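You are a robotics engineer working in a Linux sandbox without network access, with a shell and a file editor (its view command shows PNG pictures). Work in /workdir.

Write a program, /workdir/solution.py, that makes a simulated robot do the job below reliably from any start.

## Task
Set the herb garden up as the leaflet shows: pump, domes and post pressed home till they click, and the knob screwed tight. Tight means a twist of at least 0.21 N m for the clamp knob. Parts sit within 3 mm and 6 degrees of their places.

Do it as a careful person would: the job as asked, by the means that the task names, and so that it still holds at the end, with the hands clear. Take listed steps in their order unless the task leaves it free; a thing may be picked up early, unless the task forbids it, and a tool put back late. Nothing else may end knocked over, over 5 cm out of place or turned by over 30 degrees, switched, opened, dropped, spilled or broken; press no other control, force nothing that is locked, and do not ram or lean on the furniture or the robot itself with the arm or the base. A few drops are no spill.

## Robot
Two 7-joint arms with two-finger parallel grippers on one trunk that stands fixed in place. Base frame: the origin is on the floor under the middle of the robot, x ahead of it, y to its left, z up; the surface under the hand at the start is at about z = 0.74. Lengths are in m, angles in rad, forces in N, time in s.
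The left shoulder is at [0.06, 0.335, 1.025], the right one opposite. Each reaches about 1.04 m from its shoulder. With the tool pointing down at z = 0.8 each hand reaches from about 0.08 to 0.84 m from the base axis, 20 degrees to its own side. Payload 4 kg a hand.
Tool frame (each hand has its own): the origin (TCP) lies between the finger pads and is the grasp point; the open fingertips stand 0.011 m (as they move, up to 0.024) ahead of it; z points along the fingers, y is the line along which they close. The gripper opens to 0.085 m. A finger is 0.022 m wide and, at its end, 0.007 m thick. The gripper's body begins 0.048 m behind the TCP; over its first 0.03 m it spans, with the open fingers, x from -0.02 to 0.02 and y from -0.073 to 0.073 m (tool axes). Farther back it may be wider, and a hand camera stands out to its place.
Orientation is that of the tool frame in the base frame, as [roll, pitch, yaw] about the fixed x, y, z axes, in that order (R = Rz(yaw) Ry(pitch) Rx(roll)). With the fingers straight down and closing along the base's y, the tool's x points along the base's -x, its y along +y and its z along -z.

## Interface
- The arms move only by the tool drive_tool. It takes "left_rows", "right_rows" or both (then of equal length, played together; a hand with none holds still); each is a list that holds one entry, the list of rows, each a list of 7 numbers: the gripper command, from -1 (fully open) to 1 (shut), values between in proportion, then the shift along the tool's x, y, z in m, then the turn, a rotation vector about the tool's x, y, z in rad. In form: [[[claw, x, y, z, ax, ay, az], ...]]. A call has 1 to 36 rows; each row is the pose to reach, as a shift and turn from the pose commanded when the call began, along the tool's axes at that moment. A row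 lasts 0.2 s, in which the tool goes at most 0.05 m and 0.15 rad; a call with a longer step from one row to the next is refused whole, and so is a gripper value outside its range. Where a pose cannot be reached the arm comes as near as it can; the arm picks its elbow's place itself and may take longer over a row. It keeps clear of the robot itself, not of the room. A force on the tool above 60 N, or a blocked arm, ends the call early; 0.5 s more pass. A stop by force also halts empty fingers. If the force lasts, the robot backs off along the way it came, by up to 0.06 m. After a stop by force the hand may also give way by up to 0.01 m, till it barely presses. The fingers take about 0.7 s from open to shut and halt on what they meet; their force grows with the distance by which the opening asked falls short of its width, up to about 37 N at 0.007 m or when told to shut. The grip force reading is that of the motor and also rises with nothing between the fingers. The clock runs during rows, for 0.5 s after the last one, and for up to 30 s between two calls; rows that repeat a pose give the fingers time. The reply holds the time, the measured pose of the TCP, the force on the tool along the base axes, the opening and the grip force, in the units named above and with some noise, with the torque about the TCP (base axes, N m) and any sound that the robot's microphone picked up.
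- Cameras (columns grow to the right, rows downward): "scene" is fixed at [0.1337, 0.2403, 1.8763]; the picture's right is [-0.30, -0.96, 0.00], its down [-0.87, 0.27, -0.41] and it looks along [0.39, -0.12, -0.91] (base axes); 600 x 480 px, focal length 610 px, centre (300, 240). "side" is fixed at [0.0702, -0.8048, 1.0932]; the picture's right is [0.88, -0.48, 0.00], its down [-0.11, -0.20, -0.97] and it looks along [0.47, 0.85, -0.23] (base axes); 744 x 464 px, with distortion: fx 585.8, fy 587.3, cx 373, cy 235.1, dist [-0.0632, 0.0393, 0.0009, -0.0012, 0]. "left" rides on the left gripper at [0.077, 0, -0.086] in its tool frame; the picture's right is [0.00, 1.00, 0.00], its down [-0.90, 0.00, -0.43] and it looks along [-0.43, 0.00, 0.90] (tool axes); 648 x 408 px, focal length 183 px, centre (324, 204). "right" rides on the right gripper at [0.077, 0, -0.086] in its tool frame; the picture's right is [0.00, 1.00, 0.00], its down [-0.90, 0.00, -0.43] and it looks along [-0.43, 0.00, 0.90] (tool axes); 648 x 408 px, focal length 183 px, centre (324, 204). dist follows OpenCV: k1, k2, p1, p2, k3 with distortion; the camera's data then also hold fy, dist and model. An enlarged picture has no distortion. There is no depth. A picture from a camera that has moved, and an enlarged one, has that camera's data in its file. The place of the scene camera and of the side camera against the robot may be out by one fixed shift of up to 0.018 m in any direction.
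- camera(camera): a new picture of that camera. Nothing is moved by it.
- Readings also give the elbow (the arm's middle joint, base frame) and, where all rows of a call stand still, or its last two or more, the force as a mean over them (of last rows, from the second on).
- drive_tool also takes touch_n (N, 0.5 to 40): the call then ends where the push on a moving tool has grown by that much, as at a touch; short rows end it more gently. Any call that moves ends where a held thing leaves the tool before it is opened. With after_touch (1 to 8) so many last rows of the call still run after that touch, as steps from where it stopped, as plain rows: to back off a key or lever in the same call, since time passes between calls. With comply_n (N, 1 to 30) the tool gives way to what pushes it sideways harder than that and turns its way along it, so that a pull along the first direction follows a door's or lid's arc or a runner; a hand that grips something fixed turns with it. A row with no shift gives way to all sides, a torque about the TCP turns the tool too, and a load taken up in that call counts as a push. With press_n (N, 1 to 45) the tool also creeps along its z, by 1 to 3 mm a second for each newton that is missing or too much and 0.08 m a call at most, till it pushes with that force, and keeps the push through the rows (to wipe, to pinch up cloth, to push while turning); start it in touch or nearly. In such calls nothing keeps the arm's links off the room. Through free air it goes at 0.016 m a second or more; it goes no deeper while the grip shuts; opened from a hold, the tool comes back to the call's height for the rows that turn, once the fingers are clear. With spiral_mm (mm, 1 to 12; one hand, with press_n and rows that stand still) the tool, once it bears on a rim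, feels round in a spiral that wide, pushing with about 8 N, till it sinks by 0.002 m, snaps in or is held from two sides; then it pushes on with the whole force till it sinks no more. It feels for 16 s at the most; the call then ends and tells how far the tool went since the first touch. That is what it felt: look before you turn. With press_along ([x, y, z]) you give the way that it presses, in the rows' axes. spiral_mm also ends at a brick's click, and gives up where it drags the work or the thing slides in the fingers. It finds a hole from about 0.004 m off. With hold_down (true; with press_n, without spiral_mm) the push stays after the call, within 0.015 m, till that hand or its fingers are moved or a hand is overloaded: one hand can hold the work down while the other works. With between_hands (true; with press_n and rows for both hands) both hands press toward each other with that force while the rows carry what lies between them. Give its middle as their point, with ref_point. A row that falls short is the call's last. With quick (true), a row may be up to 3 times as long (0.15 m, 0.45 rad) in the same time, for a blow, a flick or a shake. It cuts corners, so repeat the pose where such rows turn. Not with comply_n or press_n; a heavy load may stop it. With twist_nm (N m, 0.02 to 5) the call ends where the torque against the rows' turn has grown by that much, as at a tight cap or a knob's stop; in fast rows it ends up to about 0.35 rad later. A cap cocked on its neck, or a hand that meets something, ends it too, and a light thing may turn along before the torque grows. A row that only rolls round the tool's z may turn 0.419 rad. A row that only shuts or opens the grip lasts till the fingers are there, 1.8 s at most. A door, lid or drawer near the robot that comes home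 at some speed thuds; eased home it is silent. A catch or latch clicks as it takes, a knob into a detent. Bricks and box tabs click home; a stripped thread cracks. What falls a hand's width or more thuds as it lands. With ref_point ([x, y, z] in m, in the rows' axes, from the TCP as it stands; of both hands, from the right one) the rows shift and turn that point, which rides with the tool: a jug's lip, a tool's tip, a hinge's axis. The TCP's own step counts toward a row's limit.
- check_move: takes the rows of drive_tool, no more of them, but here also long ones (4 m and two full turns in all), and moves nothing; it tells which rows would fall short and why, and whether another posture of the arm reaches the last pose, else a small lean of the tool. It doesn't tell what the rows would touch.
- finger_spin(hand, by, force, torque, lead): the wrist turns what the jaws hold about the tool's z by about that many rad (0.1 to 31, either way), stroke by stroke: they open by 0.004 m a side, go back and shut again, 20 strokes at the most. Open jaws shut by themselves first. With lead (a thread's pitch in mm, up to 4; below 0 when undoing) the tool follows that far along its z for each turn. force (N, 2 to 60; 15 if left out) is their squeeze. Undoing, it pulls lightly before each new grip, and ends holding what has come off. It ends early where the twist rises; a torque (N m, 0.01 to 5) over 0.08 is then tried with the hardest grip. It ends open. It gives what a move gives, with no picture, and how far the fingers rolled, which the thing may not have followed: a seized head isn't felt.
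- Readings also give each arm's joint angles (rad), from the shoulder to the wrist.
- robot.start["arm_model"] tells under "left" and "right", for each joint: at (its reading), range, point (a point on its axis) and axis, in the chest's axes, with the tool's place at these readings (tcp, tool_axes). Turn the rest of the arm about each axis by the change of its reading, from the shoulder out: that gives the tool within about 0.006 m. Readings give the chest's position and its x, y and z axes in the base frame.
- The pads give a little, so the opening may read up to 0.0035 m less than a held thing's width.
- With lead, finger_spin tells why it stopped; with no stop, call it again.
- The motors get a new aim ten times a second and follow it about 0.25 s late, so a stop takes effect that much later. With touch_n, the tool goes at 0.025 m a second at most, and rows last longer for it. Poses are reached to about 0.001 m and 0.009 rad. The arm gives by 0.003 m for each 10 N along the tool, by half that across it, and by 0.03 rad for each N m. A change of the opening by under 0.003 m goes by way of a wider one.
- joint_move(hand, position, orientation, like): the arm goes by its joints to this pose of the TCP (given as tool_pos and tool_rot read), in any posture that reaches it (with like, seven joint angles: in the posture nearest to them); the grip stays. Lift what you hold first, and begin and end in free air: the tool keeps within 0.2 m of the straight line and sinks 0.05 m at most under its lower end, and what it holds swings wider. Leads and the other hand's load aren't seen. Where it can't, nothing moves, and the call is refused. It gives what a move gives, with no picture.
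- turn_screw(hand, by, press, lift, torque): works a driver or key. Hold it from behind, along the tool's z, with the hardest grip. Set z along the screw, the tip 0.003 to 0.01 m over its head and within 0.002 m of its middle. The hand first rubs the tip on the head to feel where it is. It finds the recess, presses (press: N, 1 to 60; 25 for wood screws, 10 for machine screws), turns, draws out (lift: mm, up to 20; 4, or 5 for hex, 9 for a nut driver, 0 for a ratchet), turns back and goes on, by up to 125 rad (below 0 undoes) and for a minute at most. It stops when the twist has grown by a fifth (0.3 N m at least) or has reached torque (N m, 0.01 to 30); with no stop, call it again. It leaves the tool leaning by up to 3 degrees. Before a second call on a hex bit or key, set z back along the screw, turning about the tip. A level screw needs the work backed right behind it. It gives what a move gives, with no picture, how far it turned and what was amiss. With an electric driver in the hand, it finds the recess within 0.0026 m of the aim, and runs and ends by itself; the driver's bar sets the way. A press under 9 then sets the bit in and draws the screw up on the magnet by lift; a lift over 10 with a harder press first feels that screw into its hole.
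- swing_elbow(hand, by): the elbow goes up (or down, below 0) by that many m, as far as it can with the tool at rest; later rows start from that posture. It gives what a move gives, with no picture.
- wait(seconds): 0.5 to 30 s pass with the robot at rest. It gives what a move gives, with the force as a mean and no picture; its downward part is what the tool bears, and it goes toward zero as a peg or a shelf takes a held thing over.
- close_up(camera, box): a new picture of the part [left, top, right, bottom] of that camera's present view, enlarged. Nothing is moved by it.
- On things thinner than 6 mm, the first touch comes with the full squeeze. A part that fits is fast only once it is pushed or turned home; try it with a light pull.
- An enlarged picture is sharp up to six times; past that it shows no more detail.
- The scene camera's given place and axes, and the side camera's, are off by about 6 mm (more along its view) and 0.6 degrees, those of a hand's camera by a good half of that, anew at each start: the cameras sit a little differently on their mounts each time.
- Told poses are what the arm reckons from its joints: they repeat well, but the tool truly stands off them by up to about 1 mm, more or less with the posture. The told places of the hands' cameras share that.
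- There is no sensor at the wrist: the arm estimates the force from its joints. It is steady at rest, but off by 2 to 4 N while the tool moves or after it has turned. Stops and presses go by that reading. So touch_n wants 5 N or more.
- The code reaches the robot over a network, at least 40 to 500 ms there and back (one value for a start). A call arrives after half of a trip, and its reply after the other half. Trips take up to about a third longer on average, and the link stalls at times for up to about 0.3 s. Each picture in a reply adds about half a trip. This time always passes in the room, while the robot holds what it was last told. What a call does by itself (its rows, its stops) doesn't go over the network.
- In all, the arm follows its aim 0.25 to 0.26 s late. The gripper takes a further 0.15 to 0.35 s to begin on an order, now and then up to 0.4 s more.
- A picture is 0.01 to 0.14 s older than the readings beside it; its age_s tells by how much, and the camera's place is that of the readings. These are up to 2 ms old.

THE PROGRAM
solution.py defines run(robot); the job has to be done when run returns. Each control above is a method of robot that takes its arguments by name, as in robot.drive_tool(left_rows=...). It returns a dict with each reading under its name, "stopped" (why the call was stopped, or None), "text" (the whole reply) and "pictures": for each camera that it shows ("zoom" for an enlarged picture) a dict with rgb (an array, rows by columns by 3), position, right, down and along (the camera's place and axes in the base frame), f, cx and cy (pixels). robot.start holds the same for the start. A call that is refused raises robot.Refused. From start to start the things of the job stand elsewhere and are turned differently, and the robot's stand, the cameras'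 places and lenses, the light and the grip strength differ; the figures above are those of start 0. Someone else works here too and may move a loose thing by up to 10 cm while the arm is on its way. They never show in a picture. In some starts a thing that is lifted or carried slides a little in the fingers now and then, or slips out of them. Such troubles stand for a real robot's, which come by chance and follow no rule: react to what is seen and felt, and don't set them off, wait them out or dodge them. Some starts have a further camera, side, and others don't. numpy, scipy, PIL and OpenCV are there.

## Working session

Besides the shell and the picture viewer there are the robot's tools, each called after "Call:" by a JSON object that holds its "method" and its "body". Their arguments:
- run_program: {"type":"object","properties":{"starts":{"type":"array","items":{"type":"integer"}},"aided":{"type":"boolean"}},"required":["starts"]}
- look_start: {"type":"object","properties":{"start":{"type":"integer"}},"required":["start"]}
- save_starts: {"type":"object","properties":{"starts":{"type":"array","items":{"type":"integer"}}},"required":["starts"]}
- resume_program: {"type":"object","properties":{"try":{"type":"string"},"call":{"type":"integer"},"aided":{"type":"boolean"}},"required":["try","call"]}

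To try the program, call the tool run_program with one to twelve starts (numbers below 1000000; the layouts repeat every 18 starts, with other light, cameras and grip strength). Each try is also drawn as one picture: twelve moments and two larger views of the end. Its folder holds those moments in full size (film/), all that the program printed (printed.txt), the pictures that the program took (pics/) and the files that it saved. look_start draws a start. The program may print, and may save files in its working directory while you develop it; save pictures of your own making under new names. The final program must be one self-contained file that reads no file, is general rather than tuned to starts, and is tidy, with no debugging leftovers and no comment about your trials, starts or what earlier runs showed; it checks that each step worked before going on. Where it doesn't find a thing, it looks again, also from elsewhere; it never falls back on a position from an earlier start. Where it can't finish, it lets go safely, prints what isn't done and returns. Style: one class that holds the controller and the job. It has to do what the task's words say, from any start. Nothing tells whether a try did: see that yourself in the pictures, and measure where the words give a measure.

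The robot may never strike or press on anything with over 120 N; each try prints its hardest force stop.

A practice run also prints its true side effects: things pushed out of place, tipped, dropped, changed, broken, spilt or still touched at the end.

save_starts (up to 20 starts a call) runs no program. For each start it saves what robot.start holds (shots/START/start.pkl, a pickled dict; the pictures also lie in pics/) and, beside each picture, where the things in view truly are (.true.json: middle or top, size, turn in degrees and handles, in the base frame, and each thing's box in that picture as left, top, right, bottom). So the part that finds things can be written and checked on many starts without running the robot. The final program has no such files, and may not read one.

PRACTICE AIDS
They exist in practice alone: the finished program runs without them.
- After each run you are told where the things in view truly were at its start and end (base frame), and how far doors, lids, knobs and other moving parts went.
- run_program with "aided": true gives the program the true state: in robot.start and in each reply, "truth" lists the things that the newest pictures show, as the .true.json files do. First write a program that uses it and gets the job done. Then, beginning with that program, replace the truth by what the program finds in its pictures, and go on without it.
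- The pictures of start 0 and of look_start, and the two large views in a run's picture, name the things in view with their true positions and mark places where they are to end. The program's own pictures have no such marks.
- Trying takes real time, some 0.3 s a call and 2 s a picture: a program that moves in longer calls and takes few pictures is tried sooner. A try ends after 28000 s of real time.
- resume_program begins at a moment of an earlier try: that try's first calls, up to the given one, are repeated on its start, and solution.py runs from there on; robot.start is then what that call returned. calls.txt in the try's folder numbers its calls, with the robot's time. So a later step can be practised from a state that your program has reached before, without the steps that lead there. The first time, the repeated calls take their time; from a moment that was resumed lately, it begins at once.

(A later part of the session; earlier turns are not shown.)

```bash
cd /workdir; sed -n 1,380p src/50_robot.py
```

```text
# ---------------------------------------------------------------- the controller and the job

class Gardener:
    """Drives the arms and builds the garden. A setback is raised as a RuntimeError and tried again."""

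    def __init__(self, robot):
        self.robot = robot
        self.reading = robot.start
        self.openings = dict.fromkeys(SIDES, 0.0)
        self.slack = dict.fromkeys(SIDES, np.eye(4))        # from each tool to the pose that it was told
        self.mounts = dict.fromkeys([*SIDES, "scene"], np.eye(4))
        self.first_place = None     # the tank's, known once the cameras are calibrated
        self.things = []            # what stands on the table, each with its kind and its frame
        self.load = None            # the transfer whose part is in the fingers
        self.astray = {}            # the kinds of which one may have fallen, and about where
        self.misses = []            # where a part was seen but could not be taken
        self.blind_spots = []       # where a view once failed to show a part
        self.shunned = []           # the spare places that an arm did not get to
        self.stuck = set(SIDES)     # the arms that need a fresh posture
        self.clicked = False
        first, *self.to_do = leaflet_steps()
        self.built = [first]
        self.kinds = dict(KINDS)    # here the tank's kind grows with what is built into it
        self.tight = self.square = False
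        self.patience = PATIENCE

    # ------------------------------------------------------------ moving

    def tool(self, hand):
        turn = Rotation.from_euler("xyz", self.reading[f"{hand}_tool_rot"]).as_rotvec()
        return pose(self.reading[f"{hand}_tool_pos"], turn)

    def aim(self, hand):
        return self.tool(hand) @ self.slack[hand]

    def width(self, hand):
        return self.reading[f"{hand}_grip_width"]

    def miss(self, hand, goal):
        """How far the tool is from a pose, with a turn counted at a lever of 0.1 m."""
        error = inv(self.tool(hand)) @ goal
        return max(norm(error[:3, 3]), 0.1 * norm(turn_of(error)))

    def drive(self, hand, tools, **options):
        """Takes the tool through the poses; tells why it was stopped, if it was."""
        claw = 1 - 2 * min(self.openings[hand], WIDEST) / WIDEST
        for first in range(0, len(tools), 36):
            batch = tools[first:first + 36]
            before = self.tool(self.load.hand if self.load else hand)
            rows = np.array([(claw, *move[:3, 3], *turn_of(move)) for move in inv(self.aim(hand)) @ batch])
            self.reading = self.robot.drive_tool(**{f"{hand}_rows": [rows.round(6).tolist()]}, **options)
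            arrived = self.miss(hand, batch[-1]) < 2 * MM
            self.slack[hand] = part_way(inv(self.tool(hand)) @ batch[-1], 0.7 if arrived else 0)
            self.clicked |= any(sound in str(self.reading.get("heard")) for sound in ("snap", "click"))
            if self.load and self.width(self.load.hand) < self.load.grip.width - 5 * MM:
                name = self.load.part.kind.name
                self.astray[name], self.load = (before + self.tool(self.load.hand))[:3, 3] / 2, None
                raise RuntimeError(f"the {name} slipped out of the fingers")
            if self.reading["stopped"]:
                return self.reading["stopped"]
            if self.miss(hand, batch[-1]) > 0.02:
                return "out of reach"
        return None

    def grip(self, hand, opening):
        self.openings[hand] = opening
        self.drive(hand, [self.aim(hand)])
        self.drive(hand, [self.aim(hand)] * 2)

    def feel(self, hand, goal, force, step=5 * MM):
        """Goes straight and slowly toward a pose; tells whether a push of that force ended the move."""
        return bool(self.drive(hand, between(self.aim(hand), goal, step), touch_n=force))

    def shift(self, hand, goal):
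        """Goes straight to a pose nearby, through free air."""
        for _ in range(2):
            stopped = self.drive(hand, between(self.aim(hand), goal, 0.015))
            if not stopped:
                return
        self.stuck.add(hand)
        raise RuntimeError(f"the {hand} hand was stopped: {stopped}")

    def travel(self, hand, goal):
        """Goes to a pose by a way that clears everything, once the other hand has stood back."""
        for other in SIDES:
            if other != hand and self.miss(other, self.parking(other)) > 0.02:
                self.go(other, self.parking(other))
        if abs(self.reading[f"{hand}_joint angles"][2]) > 1.3 and not self.load:
            self.straighten(hand)
        self.go(hand, goal)

    def go(self, hand, goal):
        """Goes to a pose over everything in between; a stop for a part that was lost before is passed over."""
        load = self.load if self.load and self.load.hand == hand else None
        balls = hand_balls(load.grip.width if load else self.openings[hand], load)
        for _ in range(2):
            tools = route(hand, self.tool(hand), goal, balls, self.bodies(), 0.03 if load else 0.04)
            stopped = self.drive(hand, tools) if tools else "no free way"
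            if not stopped:
                return
            if "left the tool" not in stopped:
                break
        self.stuck.add(hand)
        raise RuntimeError(f"the {hand} hand did not get through: {stopped}")

    @staticmethod
    def parking(hand):
        return tool_pose((0.2, 0.6 * SIDES[hand], 1.1), 1.1 * SIDES[hand])

    def park(self):
        for hand in SIDES:
            if self.miss(hand, self.parking(hand)) > 0.02:
                self.go(hand, self.parking(hand))

    def straighten(self, hand):
        """Takes the hand high above everything, where the arm can swing into its plain posture, elbow up."""
        home = tool_pose((0.42, 0.38 * SIDES[hand], 1.14), 0)
        if self.things:
            self.attempt(self.go, hand, home)
        if self.tool(hand)[2, 3] < 1.1:
            inward = 0.15 * (SHOULDERS[hand] - self.tool(hand)[:3, 3])
            above = shifted(self.tool(hand), (*inward[:2], 1.12 - self.tool(hand)[2, 3]))
            self.drive(hand, between(self.aim(hand), above, 0.02), **({"touch_n": 15} if self.things else {}))
        self.stuck.discard(hand)
        if self.tool(hand)[2, 3] > 1.09:
            orientation = Rotation.from_matrix(home[:3, :3]).as_euler("xyz")
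            self.reading = self.robot.joint_move(hand=hand, position=home[:3, 3].tolist(),
                                                 orientation=orientation.tolist(), like=ELBOW_UP)

    # ------------------------------------------------------------ looking

    def named(self, name):
        return [thing for thing in self.things if thing.kind.name == name]

    @property
    def tank(self):
        if not self.named("tank"):
            raise RuntimeError("the tank is not in sight")
        return self.named("tank")[0]

    def bodies(self, *without):
        return [(thing.kind.body, thing.frame) for thing in self.things
                if not any(thing is other for other in without)]

    def forget(self, *things):
        self.things = [thing for thing in self.things if not any(thing is other for other in things)]

    def note(self, thing):
        self.forget(thing)
        self.things.append(thing)
        if thing.kind.name == "tank" and self.first_place is not None:      # only its socket tells its sides apart
            thing.frame = turned_like(thing.frame, 2, self.first_place)
        if is_packed(thing):
            self.forget(*self.named("block"))
            self.things.append(Record(kind=EMPTY_BLOCK, frame=thing.frame @ inv(IN_BLOCK)))

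    def doubt(self, part):
        """Has the part looked for anew, from all sides."""
        self.forget(part)
        self.astray[part.kind.name] = middle_of(part)

    def lose(self, part):
        """As doubt, and the next sighting at that place counts for less."""
        self.doubt(part)
        self.misses.append(middle_of(part))

    def look(self, hand, points=None, margin=15):
        """A view from the hand's camera, enlarged round the points if there are any."""
        if points is None:
            picture = self.robot.camera(camera=hand)["pictures"][hand]
        else:
            lens = self.robot.start["pictures"][hand]
            size = np.array(np.shape(lens["rgb"])[1::-1])
            local = carry(inv(self.tool(hand) @ HAND_CAMERA @ self.mounts[hand]), points)
            pixels = lens["f"] * local[:, :2] / np.maximum(local[:, 2:], MM) + (lens["cx"], lens["cy"])
            low, high = np.clip([pixels.min(axis=0) - margin, pixels.max(axis=0) + margin], 0, size)
            half = size / 2 * max(*(high - low) / size, 1 / 6)
            middle = np.clip((low + high) / 2, half, size - half)
            window = np.rint([*(middle - half), *(middle + half)]).astype(int).tolist()
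            picture = self.robot.close_up(camera=hand, box=window)["pictures"]["zoom"]
        view = make_view(picture, self.mounts[hand])
        view.tool = view.frame @ inv(HAND_CAMERA @ self.mounts[hand])
        view.covers = [(gripper(round(self.width(hand), 3)), view.tool)]
        return view

    def scene_picture(self):
        """The scene camera's picture at twice its size, pieced together, with both arms out of the way."""
        self.park()
        whole = self.robot.camera(camera="scene")["pictures"]["scene"]
        height, width = np.array(np.shape(whole["rgb"])[:2]) // 2
        rgb = cv2.resize(np.asarray(whole["rgb"], np.float32), None, fx=2, fy=2)
        for left, top in product((0, width), (0, height)):
            window = np.array([left, top, left + width, top + height]).tolist()
            tile = self.robot.close_up(camera="scene", box=window)["pictures"]["zoom"]["rgb"]
            tile = cv2.resize(np.asarray(tile, np.float32), (2 * width, 2 * height))
            quarter = rgb[2 * top:2 * (top + height), 2 * left:2 * (left + width)]
            quarter[:] = tile * np.median((quarter + 1) / (tile + 1), axis=(0, 1))
        return {**whole, "rgb": rgb, **{key: 2 * whole[key] for key in ("f", "cx", "cy")}}

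    @staticmethod
    def nearer_hand(point):
        return min(SIDES, key=lambda hand: norm(point - SHOULDERS[hand]))

    def look_round(self, hand, points, margin):
        """Views of the points from one side, from the front and from the other side."""
        x, y, _ = points.mean(axis=0) - SHOULDERS[hand]
        bearing = upright(SHOULDERS[hand] * (1, 1, 0), np.arctan2(y, x))
        radius = np.clip(np.hypot(x, y) - 0.1, 0.25, 0.58)
        for side in (SIDES[hand], 0, -SIDES[hand]):
            self.travel(hand, bearing @ tool_pose((radius, 0.07 * side, 1.05), 1.3 * side, 0 if side else radius))
            yield self.look(hand, points, margin)

    def look_over(self, area):
        """Such views of an area of the table, with the nearer hand."""
        points = np.array(list(product(*area, (TABLE, TABLE + 0.08))))
        hand = self.nearer_hand(points.mean(axis=0))
        self.openings[hand] = WIDEST
        return list(self.look_round(hand, points, 5))

    def missing(self):
        """For each kind of which some are unaccounted for, how many."""
        away = [step.kind.name for step in self.built[1:]] + ([self.load.part.kind.name] if self.load else [])
        counts = {name: KINDS[name].count - away.count(name) - len(self.named(name)) for name in KINDS}
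        return {name: count for name, count in counts.items() if count > 0}

    def check_things(self, view, wanted=None):
        """Measures again the wanted part and whatever else the view shows well; forgets what is gone."""
        for thing in [thing for thing in self.things if thing.kind.grips]:
            kind, own = (PACKED_POST, self.named("block")) if is_packed(thing) else (thing.kind, [])
            views = covered([view], self.bodies(thing, *own))
            sharp = norm(thing.frame[:3, 3] - view.eye) / view.f < 1.8 * MM
            if thing is wanted or sharp and colour_share(views, kind, thing.frame)[1] > 0.75:
                frame, score = settle(views, kind, thing.frame, 12 * MM, expected=True)
                if score > STILL_THERE:
                    thing.frame = frame
                    self.note(thing)
                elif thing is wanted or all(norm(middle_of(thing) - spot) > 5 * MM for spot in self.blind_spots):
                    self.blind_spots.append(middle_of(thing))
                    self.forget(thing)

    def sightings(self, views, kind, area, count, fallen):
        """The likeliest things of a kind in the views, each with its score."""
        seats = [self.tank.frame @ step.seat @ step.sag for step in self.next_steps()
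                 if step.kind is kind and len(views) > 1 and self.named("tank")]
        hits = search(covered(views, self.bodies()), kind, area, count, fallen, seats)
        if kind.name == "post":
            for frame, score in search(covered(views, self.bodies(*self.named("block"))), PACKED_POST, area):
                _, own = settle(covered(views, [(BLOCK, frame @ inv(IN_BLOCK))]), kind, frame, 3 * MM, expected=True)
                hits.append((frame, min(score, own) + 0.05))
        things = [(Record(kind=kind, frame=frame), score) for frame, score in hits]
        return best_first([(thing, score - 0.07 * sum(norm(middle_of(thing) - miss) < 0.015 for miss in self.misses))
                           for thing, score in things])[:count]

    def find(self, views, kind, area, needed, count=1):
        """Notes the things of a kind that show well enough: in one view if they stand, in several however they lie."""
        for thing, score in self.sightings(views, kind, area, count, len(views) > 1):
            if score > needed:
                self.note(thing)

    def glance(self, view, area):
        """Finds missing parts in a single view, unless they may have fallen."""
        for name, count in self.missing().items():
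            if name == "tank" or name not in self.astray:
                self.find([view], self.kinds[name], area, FOUND if name == "tank" else SURE, count)

    def likely_areas(self, scene, names):
        """Where to look for such parts, the likeliest area first, each with the score needed there."""
        hints = [(spot, FOUND) for spot in self.astray.values()]
        for name in names:
            hints += [(middle_of(thing), score)
                      for thing, score in self.sightings([scene], self.kinds[name], WORK_AREA, 3, True)]
        spots = [spot for spot, _ in best_first(hints)]
        for needed, spots in ((SURE, spots), (LIKELY, spots), (SURE, list(grid(WORK_AREA + (0.12, 0), 0.22)))):
            while spots:
                yield area_round(spots[0], 0.13), needed
                spots = [spot for spot in spots if norm((spot - spots[0])[:2]) > 0.09]

    def survey(self):
        """Accounts for every part: from the scene camera, else by looking over one area after another."""
        if not self.missing():
            return
        scene = make_view(self.scene_picture(), self.mounts["scene"])
        self.check_things(scene)
        self.glance(scene, WORK_AREA)
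        for area, needed in self.likely_areas(scene, self.missing()):
            if not self.missing():
                return
            views = self.look_over(area)
            self.check_things(views[1])
            for name, count in self.missing().items():
                self.find(views, self.kinds[name], area, needed, count)
        if self.missing():
            self.patience -= PATIENCE // 2
            raise RuntimeError("not found: " + ", ".join(self.missing()))

    # ------------------------------------------------------------ calibrating

    def sight_tank(self, view, area):
        """A list with the view and the empty tank's pose in it, if a camera whose mount isn't known shows it."""
        for frame, _ in search(covered([view], self.bodies(*self.named("tank"))), KINDS["tank"], area):
            seen, score = fit_freely(view, TANK, frame, 1.2)
            if score > (FOUND if self.named("tank") else LIKELY):
                self.forget(*self.named("tank"))
                self.note(Record(kind=KINDS["tank"], frame=frame))
                return [(view, seen)]
        return []

    def locate_tank(self):
        scene = make_view(self.scene_picture())
        self.find([scene], STANDING_LEAFLET, WORK_AREA, FOUND)
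        if not self.sight_tank(scene, WORK_AREA) and not any(
                self.sight_tank(view, area)
                for area, _ in self.likely_areas(scene, ["tank"]) for view in self.look_over(area)):
            self.patience -= PATIENCE // 2
            raise RuntimeError("not found: tank")

    def calibrate_hand(self, hand):
        """Finds how the hand's camera sits, from its shut fingers and from three views of the tank."""
        self.openings[hand], glimpses = 0, []
        for view in self.look_round(hand, carry(self.tank.frame, TANK.corners), 30):
            glimpses += self.sight_tank(view, area_round(self.tank.frame[:3, 3], 0.11))
        if len(glimpses) < 2:
            raise RuntimeError(f"the {hand} camera does not show the tank")
        majority = sum(seen for _, seen in glimpses)
        sightings = [(view, TANK, fit_freely(view, TANK, turned_like(seen, 2, majority), 0.6)[0])
                     for view, seen in glimpses]
        view = self.look(hand, carry(self.tool(hand), SHUT_FINGERS.corners))
        view.covers = [(KNUCKLES, view.tool)]
        guesses = [view.tool @ pose(MM * np.array(shift)) for shift in product((-4, 4), (-4, 4), (-9, -3, 3, 9))]
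        seen, _ = best_first([fit([view], SHUT_FINGERS, guess, [8 * MM] * 3 + [0.006] * 3, tolerance=0.15 * MM)
                              for guess in guesses])[0]
        place = turned_like(self.tank.frame, 2, majority)
        self.mounts[hand], self.tank.frame, error = solve_mount((view, SHUT_FINGERS, seen), view.tool, sightings, place)
        if error > 0.0022:
            raise RuntimeError(f"the views of the {hand} camera do not agree")

    def calibrate(self):
        """Finds how all three cameras sit on their mounts, and then where everything stands."""
        self.things, self.mounts = [], dict.fromkeys(self.mounts, np.eye(4))
        self.locate_tank()
        for hand in SIDES:
            self.calibrate_hand(hand)
        picture, tank = self.scene_picture(), self.tank
        for view, seen in self.sight_tank(make_view(picture), area_round(tank.frame[:3, 3], 0.06)):
            self.mounts["scene"] = solve_mount((view, TANK, turned_like(seen, 2, tank.frame)), tank.frame)[0]
        self.things, self.first_place = [tank], tank.frame
        view = make_view(picture, self.mounts["scene"])
        self.find([view], STANDING_LEAFLET, WORK_AREA, FOUND)
        self.glance(view, WORK_AREA)

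    # ------------------------------------------------------------ handling parts

    def take(self, transfer):
        """Looks at the part from above and grips it; False if things have moved, so that the plan is void."""
        hand, part = transfer.hand, transfer.part
        self.openings[hand] = transfer.opening
        self.travel(hand, over(part.frame @ transfer.grasp, HOVER))
        view, planned = self.look(hand), part.frame
        self.check_things(view, part)
        if self.missing() or norm((part.frame - planned)[:3, 3]) > 6 * MM:
            self.glance(view, area_round(planned[:3, 3], 0.2))
            return False
        goal = part.frame @ transfer.grasp
        self.shift(hand, over(goal, HOVER - 10 * MM))
        blocked = self.feel(hand, over(goal, 5 * MM), 12) or self.feel(hand, goal, 12, 2 * MM)
        if not blocked:
            self.grip(hand, 0)
        if blocked or abs(self.width(hand) - transfer.grip.width) > 3.5 * MM:
            self.lose(part)
            self.let_go(hand, transfer.opening)
            raise RuntimeError(f"the fingers did not get hold of the {part.kind.name}")
        return True

    def lift(self, transfer):
        self.load = transfer
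        self.forget(transfer.part)
        self.shift(transfer.hand, raised(self.tool(transfer.hand), HOVER))
```

```bash
cd /workdir; sed -n 381,740p src/50_robot.py
```

```text
    def let_go(self, hand, opening, height=HOVER):
        self.load = None
        self.grip(hand, opening)
        self.shift(hand, raised(self.tool(hand), height))

    def measure_load(self, view):
        """Finds how the part sits in the fingers; it may have slid, or turned between the pads."""
        def fit_from(angle, slide, sink, turn, handicap):
            start = pivot @ pose(turn=(0, angle, 0)) @ inv(pivot) @ expected
            spread = (slide, 0.5 * MM, sink, 0.015, turn, 0.015)
            frame, score = fit([view], load.part.kind.body, start, spread, pivot, 0.4 * MM)
            return frame, score - handicap - 0.3 * norm(turn_of(inv(expected) @ frame))

        load, expected = self.load, view.tool @ self.load.hold
        pivot = pose(carry(expected, load.grip.point), turn_of(view.tool))
        fits = [fit_from(0, 2 * MM, 0.5 * MM, min(0.03, 1.5 * MM / load.grip.point[2]), 0)]
        fits += [fit_from(angle, 8 * MM, 8 * MM, 0.1, 0.04) for angle in np.linspace(-0.3, 0.3, 5)]
        frame, score = best_first(fits)[0]
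        if score > STILL_THERE:
            load.hold = inv(view.tool) @ frame

    def move_aside(self, part, keep_free=()):
        """Stands a part on a free place or, failing that, lays it there; False if no hand can get at it."""
        obstacles = self.bodies(part)
        for rest in part.kind.rests:
            places, surcharges = spare_places(part, rest, [*obstacles, *keep_free, *self.shunned])
            transfer = best_transfer(part, places, obstacles, HOVER, surcharges)
            if transfer:
                if self.take(transfer):
                    self.lift(transfer)
                    self.set_down(transfer.target)
                return True
        return False

    def make_room(self, part):
        """Moves the nearest loose part out of the way of the hand that is to take this one."""
        middle = middle_of(part)
        loose = [thing for thing in self.things if thing.kind.grips and thing is not part and thing is not self.tank]
        gaps = [distance_to(thing.kind.body, thing.frame, [middle])[0] for thing in loose]
        if not any(self.move_aside(loose[i], [(ELBOW_ROOM, pose(middle))]) for i in np.argsort(gaps) if gaps[i] < 0.1):
            self.lose(part)
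            raise RuntimeError(f"no hand can get at the {part.kind.name}")

    def unload(self):
        """Puts the held part on the handiest free place, if need be just as it hangs from upright fingers."""
        load, kind, obstacles = self.load, self.load.part.kind, self.bodies()
        hanging = on_table(kind.body, tool_pose((0, 0, 0), 0) @ load.hold)
        rests = [*kind.rests, hanging, raised(hanging, 0.015)]
        spare = [spare_places(load.part, rest, obstacles + self.shunned) for rest in rests]
        if kind.name == "post" and not self.shunned:
            spare = [(turned(block.frame @ IN_BLOCK, 4), 0) for block in self.named("block")] + spare
        for places, surcharges in spare:
            costs = effort(load.hand, places @ inv(load.hold), load.grip.width + WIDER_TO_LEAVE, obstacles, HOVER)
            if np.isfinite(costs.min()):
                self.set_down(places[np.argmin(costs + surcharges)])
                self.doubt(load.part)
                return
        raise RuntimeError(f"there is no place to set the {kind.name} down")

    def set_down(self, place):
        load, hand = self.load, self.load.hand
        self.shunned.append((DOME, pose(place[:3, 3])))
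        self.travel(hand, raised(place @ inv(load.hold), HOVER))
        self.measure_load(self.look(hand, carry(self.tool(hand) @ load.hold, load.part.kind.body.corners)))
        goal = place @ inv(load.hold)
        self.shift(hand, raised(goal, 35 * MM))
        self.feel(hand, raised(goal, -6 * MM), 7, 2 * MM)
        load.part.frame = place
        self.note(load.part)
        self.let_go(hand, load.grip.width + WIDER_TO_TAKE)
        self.shunned.pop()

    # ------------------------------------------------------------ the tank

    def within_reach(self, hand, frame, points):
        """Whether upright fingers easily get to the points of a tank that stands at that pose."""
        wrists = carry(frame, points) + WRIST_TO_TCP * UP
        return norm(wrists - SHOULDERS[hand], axis=1).max() < 0.715

    def plan_pull(self, hand, points):
        """The shortest slide of the tank that brings the points within reach, and the parts in its way."""
        tank, options = self.tank, []
        others = [(thing, carry(thing.frame, thing.kind.body.points[::5])) for thing in self.things if thing is not tank]
        for angle in np.radians(np.arange(90, 271, 10)):
            way = [shifted(tank.frame, length * np.array([np.cos(angle), np.sin(angle), 0]))
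                   for length in np.arange(0, 0.3, 0.01)]
            count = next((k + 2 for k, frame in enumerate(way) if self.within_reach(hand, frame, points)), 0)
            in_way = []
            for thing, outline in others if count else ():
                gaps = [distance_to(TANK, frame, outline).min() for frame in way[:count]]
                if min(gaps) < min(12 * MM, gaps[0] - 2 * MM):
                    in_way.append(thing)
            if count and all(thing.kind.grips for thing in in_way):
                cost = 0.01 * count + sum(0.05 + thing.kind.body.radius for thing in in_way)
                options.append((cost + 0.01 * abs(angle - np.pi), way[:count], in_way))
        if not options:
            raise RuntimeError("the tank can't be brought within reach")
        return min(options, key=lambda option: option[0])[1:]

    def pull_tank(self, hand, points):
        """One move toward having the tank within reach: clears a part out of its way, or slides it nearer."""
        tank = self.tank
        way, in_way = self.plan_pull(hand, points)
        if in_way:
            self.move_aside(in_way[0], [(TANK, frame) for frame in way[::-2]])
            return
        transfer = best_transfer(tank, np.array(way[-1:]), self.bodies(tank), HOVER)
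        if not transfer:
            raise RuntimeError("no hand can get at the tank")
        if self.take(transfer):
            hand = transfer.hand
            self.feel(hand, shifted(self.tool(hand), (way[-1] - way[0])[:3, 3]), 30)
            tank.frame = shifted(tank.frame, (self.tool(hand) @ transfer.hold - tank.frame)[:3, 3] * (1, 1, 0))
            self.let_go(hand, transfer.opening)
            self.check_things(self.look(hand), tank)

    # ------------------------------------------------------------ seating parts

    def viewpoint(self, step, seat):
        """A tool pose above and beside the seat from which the camera sees past the held part to it."""
        load, tank = self.load, self.tank.frame
        rim = carry(tank @ step.host.seat, step.host.kind.body.points)
        rim = rim[distance_to(step.kind.body, tank @ seat, rim) < 8 * MM]
        above = raised(tank @ seat @ inv(load.hold), step.lift)
        offsets = np.vstack([ring(radius, 0, count=12) for radius in (20, 45, 75)])
        tools = np.array([shifted(above, offset) for offset in offsets])
        gaps = clearances(hand_balls(load.grip.width, load), tools, self.bodies()).min(axis=1)
        costs = 0.1 * strain(load.hand, tools) + 0.1 * excess(gaps, 12 * MM, 5 * MM) + 4 * norm(offsets, axis=1)
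        for k, tool in enumerate(tools):
            covers = [(step.kind.body, tool @ load.hold), (gripper(load.grip.width), tool)] + self.bodies()
            costs[k] -= in_sight(rim, covers, (tool @ HAND_CAMERA)[:3, 3]).mean()
        return (tools[costs.argmin()] if np.isfinite(costs.min()) else above), rim

    def measure_seat(self, view, step):
        """The tank's pose as the step's seat has it: the part that bears the seat has some play."""
        tank, host = self.tank, step.host
        views = covered([view], [(step.kind.body, view.tool @ self.load.hold)] + self.bodies(tank))
        tank.frame, score = settle(views, tank.kind, tank.frame, 8 * MM, expected=True)
        if score < STILL_THERE:
            return None
        if host.host is None:
            return tank.frame
        rest = [(other.kind.body, tank.frame @ other.seat) for other in self.built if other is not host]
        play = (2 * MM, 2 * MM, 0, 0, 0, 0.01 if host.kind.name == "deck" else 0)
        frame, score = fit(covered(views, rest), host.kind.body, tank.frame @ host.seat, play)
        return frame @ inv(host.seat) if score > STILL_THERE else tank.frame

    def find_tank_again(self):
        """Looks for the tank from the scene camera, with the part still in the hand."""
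        tank, view = self.tank, make_view(self.scene_picture(), self.mounts["scene"])
        self.forget(tank)
        self.find([view], tank.kind, area_round(tank.frame[:3, 3], 0.2), FOUND)
        if not self.named("tank"):
            self.note(tank)

    def push_home(self, step, goal):
        """Lowers the held part, feels round if it catches on a rim, and presses it; True once it is home."""
        def caught():
            return not self.clicked and (self.tool(hand) - goal)[2, 3] > step.home

        hand, self.clicked = self.load.hand, False
        if not self.feel(hand, raised(goal, step.entry), 8, 3 * MM):
            self.feel(hand, raised(goal, -6 * MM), 7, 1.5 * MM)
        if step.kind.clicks and step.kind.body.radius < LONG and caught():      # the click ends the spiral
            down = -self.aim(hand)[2, :3]
            self.drive(hand, [self.aim(hand)] * 2, press_n=9, spiral_mm=4, press_along=down.tolist())
        for k in range(12):
            if caught():
                beside = shifted(goal, 0.8 * MM * k ** 0.5 * np.array([np.cos(2.4 * k), np.sin(2.4 * k), 0]))
                lifted = raised(self.tool(hand), 3 * MM)
                above = raised(beside, (lifted - goal)[2, 3])
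                self.drive(hand, [lifted, lifted, above])
                self.feel(hand, raised(beside, -6 * MM), 10 if step.kind.clicks else 8, 1.5 * MM)
        for force in (14, 22, 30):
            deeper = raised(self.tool(hand), -(6 + 0.4 * force) * MM)
            if not step.kind.clicks or self.clicked or caught() or not self.feel(hand, deeper, force, 2 * MM):
                break
        return self.clicked if step.kind.clicks else abs((self.tool(hand) - goal)[2, 3]) < step.home

    def seat_load(self, step):
        """Brings the held part to its seat, with fresh measurements for each try, and leaves it there."""
        load, hand = self.load, self.load.hand
        seat = turned_like(step.seat, step.kind.symmetry, inv(self.tank.frame) @ load.target)
        for _ in range(4):
            tool, rim = self.viewpoint(step, seat)
            self.travel(hand, tool)
            view = self.look(hand, np.vstack([rim, carry(tool @ load.hold, step.kind.body.corners)]), margin=30)
            self.measure_load(view)
            tank = self.measure_seat(view, step)
            if tank is None:
                self.find_tank_again()
                continue
            goal = tank @ seat @ inv(load.hold)
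            self.shift(hand, raised(goal, step.lift))
            if self.push_home(step, goal):
                drift = (self.tool(hand) - goal)[:3, 3] * (1, 1, 0)
                self.let_go(hand, load.grip.width + WIDER_TO_LEAVE, max(step.lift, 0.04))
                return shifted(tank @ seat @ step.sag, drift / 2)
            self.shift(hand, raised(goal, step.lift))
        raise RuntimeError(f"the {step.kind.name} does not go onto its seat")

    def check_seated(self, hand, step, place):
        """Makes sure by sight that a part which gives no click has stayed where it was left."""
        view = self.look(hand, carry(place, step.kind.body.corners), margin=25)
        spread = (2.5 * MM, 2.5 * MM, 6 * MM, 0.08, 0.08, 0.03)
        frame, score = fit(covered([view], self.bodies()), step.kind.body, place, spread)
        too_high = step.kind.body.radius > LONG and carry(frame - place, step.kind.body.corners)[:, 2].max() > 8 * MM
        if step.doubts < 2 and (score < FOUND or too_high):
            step.doubts += 1
            self.astray[step.kind.name] = place[:3, 3]
            raise RuntimeError(f"the {step.kind.name} does not sit as it should")

    def note_built(self, step):
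        self.to_do = [other for other in self.to_do if other is not step]
        self.built.append(step)
        self.patience, self.astray, self.misses = PATIENCE, {}, []
        closed = any(other.kind.name == "deck" for other in self.built)
        body = joined([(other.kind.body, other.seat @ other.sag) for other in self.built])
        grips = KINDS["tank"].grips[:1 if closed else None]
        self.tank.kind = self.kinds["tank"] = kind_of("tank", body, grips=grips)

    def next_steps(self):
        """The leaflet's next step, for each seat that it has left."""
        return [step for step in self.to_do if step.kind is self.to_do[0].kind]

    def advance(self):
        """One move toward the leaflet's next step: on the tank, on the part's way, or the step itself."""
        self.survey()
        name, tank = self.to_do[0].kind.name, self.tank
        if name in UPRIGHT_WORK:
            carried, points = UPRIGHT_WORK[name]
            hand = "left" if self.named(carried)[0].frame[1, 3] > 0 else "right"
            if not self.within_reach(hand, tank.frame, points):
                self.pull_tank(hand, points)
                return
        for step, part in product(self.next_steps(), self.named(name)):
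            if not step.kind.clicks and sits_at(part, tank.frame @ step.seat @ step.sag):
                self.forget(part)
                self.note_built(step)
                return
        step = min(self.next_steps(), key=lambda step: (tank.frame @ step.seat)[1, 3])
        part = min(self.named(name), key=lambda thing: (stands(thing.frame), thing.frame[1, 3]))
        seats, transfer = turned(tank.frame @ step.seat, part.kind.symmetry), None
        if stands(part.frame) or name == "post":
            transfer = best_transfer(part, seats, self.bodies(part), step.lift)
        if not transfer:
            if not self.move_aside(part):
                self.make_room(part)
        elif self.take(transfer):
            self.lift(transfer)
            place = self.seat_load(step)
            if not step.kind.clicks:
                self.check_seated(transfer.hand, step, place)
            self.note_built(step)

    def tighten(self):
        """Spins the knob down its stud until the twist is well above what the leaflet asks."""
        step = self.built[-1]
        knob, grip = self.tank.frame @ step.seat, step.kind.grips[0]
        hand = self.nearer_hand(knob[:3, 3])
        x, y, _ = knob[:3, 3] - SHOULDERS[hand]
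        grasp = inv(knob) @ tool_pose(knob[:3, 3] + fingertip(grip.width) * UP, np.arctan2(y, x))
        self.openings[hand] = grip.width + WIDER_TO_TAKE
        self.travel(hand, raised(knob @ grasp, 0.035))
        view = self.look(hand, carry(knob, KNOB.corners), margin=30)
        knob, score = settle([view], step.kind, knob, 6 * MM)
        if score < STILL_THERE:
            raise RuntimeError("the knob is not on its stud")
        for _ in range(7):
            for roll in (self.reading[f"{hand}_joint angles"][6] / 2, 0):      # the wrist unwinds the way it came
                self.feel(hand, knob @ grasp @ pose(turn=(0, 0, roll)), 12)
            self.reading = self.robot.finger_spin(hand=hand, by=25, force=20, torque=TWIST, lead=1.0)
            if "torque" in (self.reading["stopped"] or ""):
                self.tight = True
                break
        self.let_go(hand, self.openings[hand], 0.03)
        if not self.tight:
            raise RuntimeError("the knob does not get tight")

    def measure_hood(self):
        """The hood's pose, and the turn about the post that would set it square to the tank."""
        tank, (*rest, step, knob) = self.tank, self.built
        hand = self.nearer_hand(tank.frame[:3, 3])
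        x, y, _ = tank.frame[:3, 3] - SHOULDERS[hand]
        bearing = upright(SHOULDERS[hand] * (1, 1, 0), np.arctan2(y, x))
        self.travel(hand, bearing @ tool_pose((min(np.hypot(x, y) - 0.06, 0.55), 0.06 * SIDES[hand], 1.1), SIDES[hand]))
        view = self.look(hand, carry(tank.frame, tank.kind.body.corners))
        pivot, spread = tank.frame @ knob.seat, (5 * MM, 5 * MM, 0, 0, 0, 0.1)
        hood, hood_score = fit([view], HOOD, tank.frame @ step.seat, spread, pivot)
        covers = [(HOOD, hood)] + [(other.kind.body, tank.frame @ other.seat) for other in rest[1:]]
        frame, score = fit(covered([view], covers), TANK, tank.frame, spread, pivot)
        if min(score, hood_score) < STILL_THERE:
            self.find_tank_again()
            raise RuntimeError("the hood is not where it was left")
        tank.frame = frame
        return hood, yaw_of(inv(hood) @ frame)

    def square_hood(self):
        """Turns the hood back if the knob has taken it along; the knob then has to be tightened again."""
        frame, angle = self.measure_hood()
        self.square = abs(angle) < ASKEW
        if self.square:
            return
        across_bar = [grip for grip in KINDS["hood"].grips if grip.axis == Y]
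        hood = Record(kind=changed(KINDS["hood"], grips=across_bar), frame=frame)
        transfer = best_transfer(hood, frame[None], self.bodies(), HOVER)
        if not transfer:
            raise RuntimeError("no hand can get at the hood")
        if self.take(transfer):
            hand, pivot, self.tight = transfer.hand, self.tank.frame @ self.built[-1].seat, False
            turn = upright((0, 0, 0), angle + np.sign(angle) * ARM_GIVE)
            self.feel(hand, pivot @ turn @ inv(pivot) @ self.aim(hand), 12)
            self.let_go(hand, transfer.opening)

    # ------------------------------------------------------------ the job

    def next_move(self):
        if self.stuck:
            self.straighten(min(self.stuck))
        elif self.load:
            self.unload()
        elif self.first_place is None:
            self.calibrate()
        elif self.to_do:
            self.advance()
        elif not self.tight:
            self.tighten()
        else:
            self.square_hood()

    def attempt(self, move, *arguments):
        try:
            move(*arguments)
        except (RuntimeError, self.robot.Refused) as setback:
            print("Setback:", setback)

    def run(self):
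        while not self.square and self.patience > 0:
            self.patience -= 1
            self.attempt(self.next_move)
        for _ in range(3):
            if self.load:
                self.attempt(self.unload)
        self.attempt(self.park)
        left = [step.kind.name for step in self.to_do]
        left += ["tightening the knob"] * (not self.tight) + ["setting the hood square"] * (not self.square)
        print("Not done: " + ", ".join(left) if left else "Done: all parts are home and the knob is tight.")


def run(robot):
    Gardener(robot).run()
```

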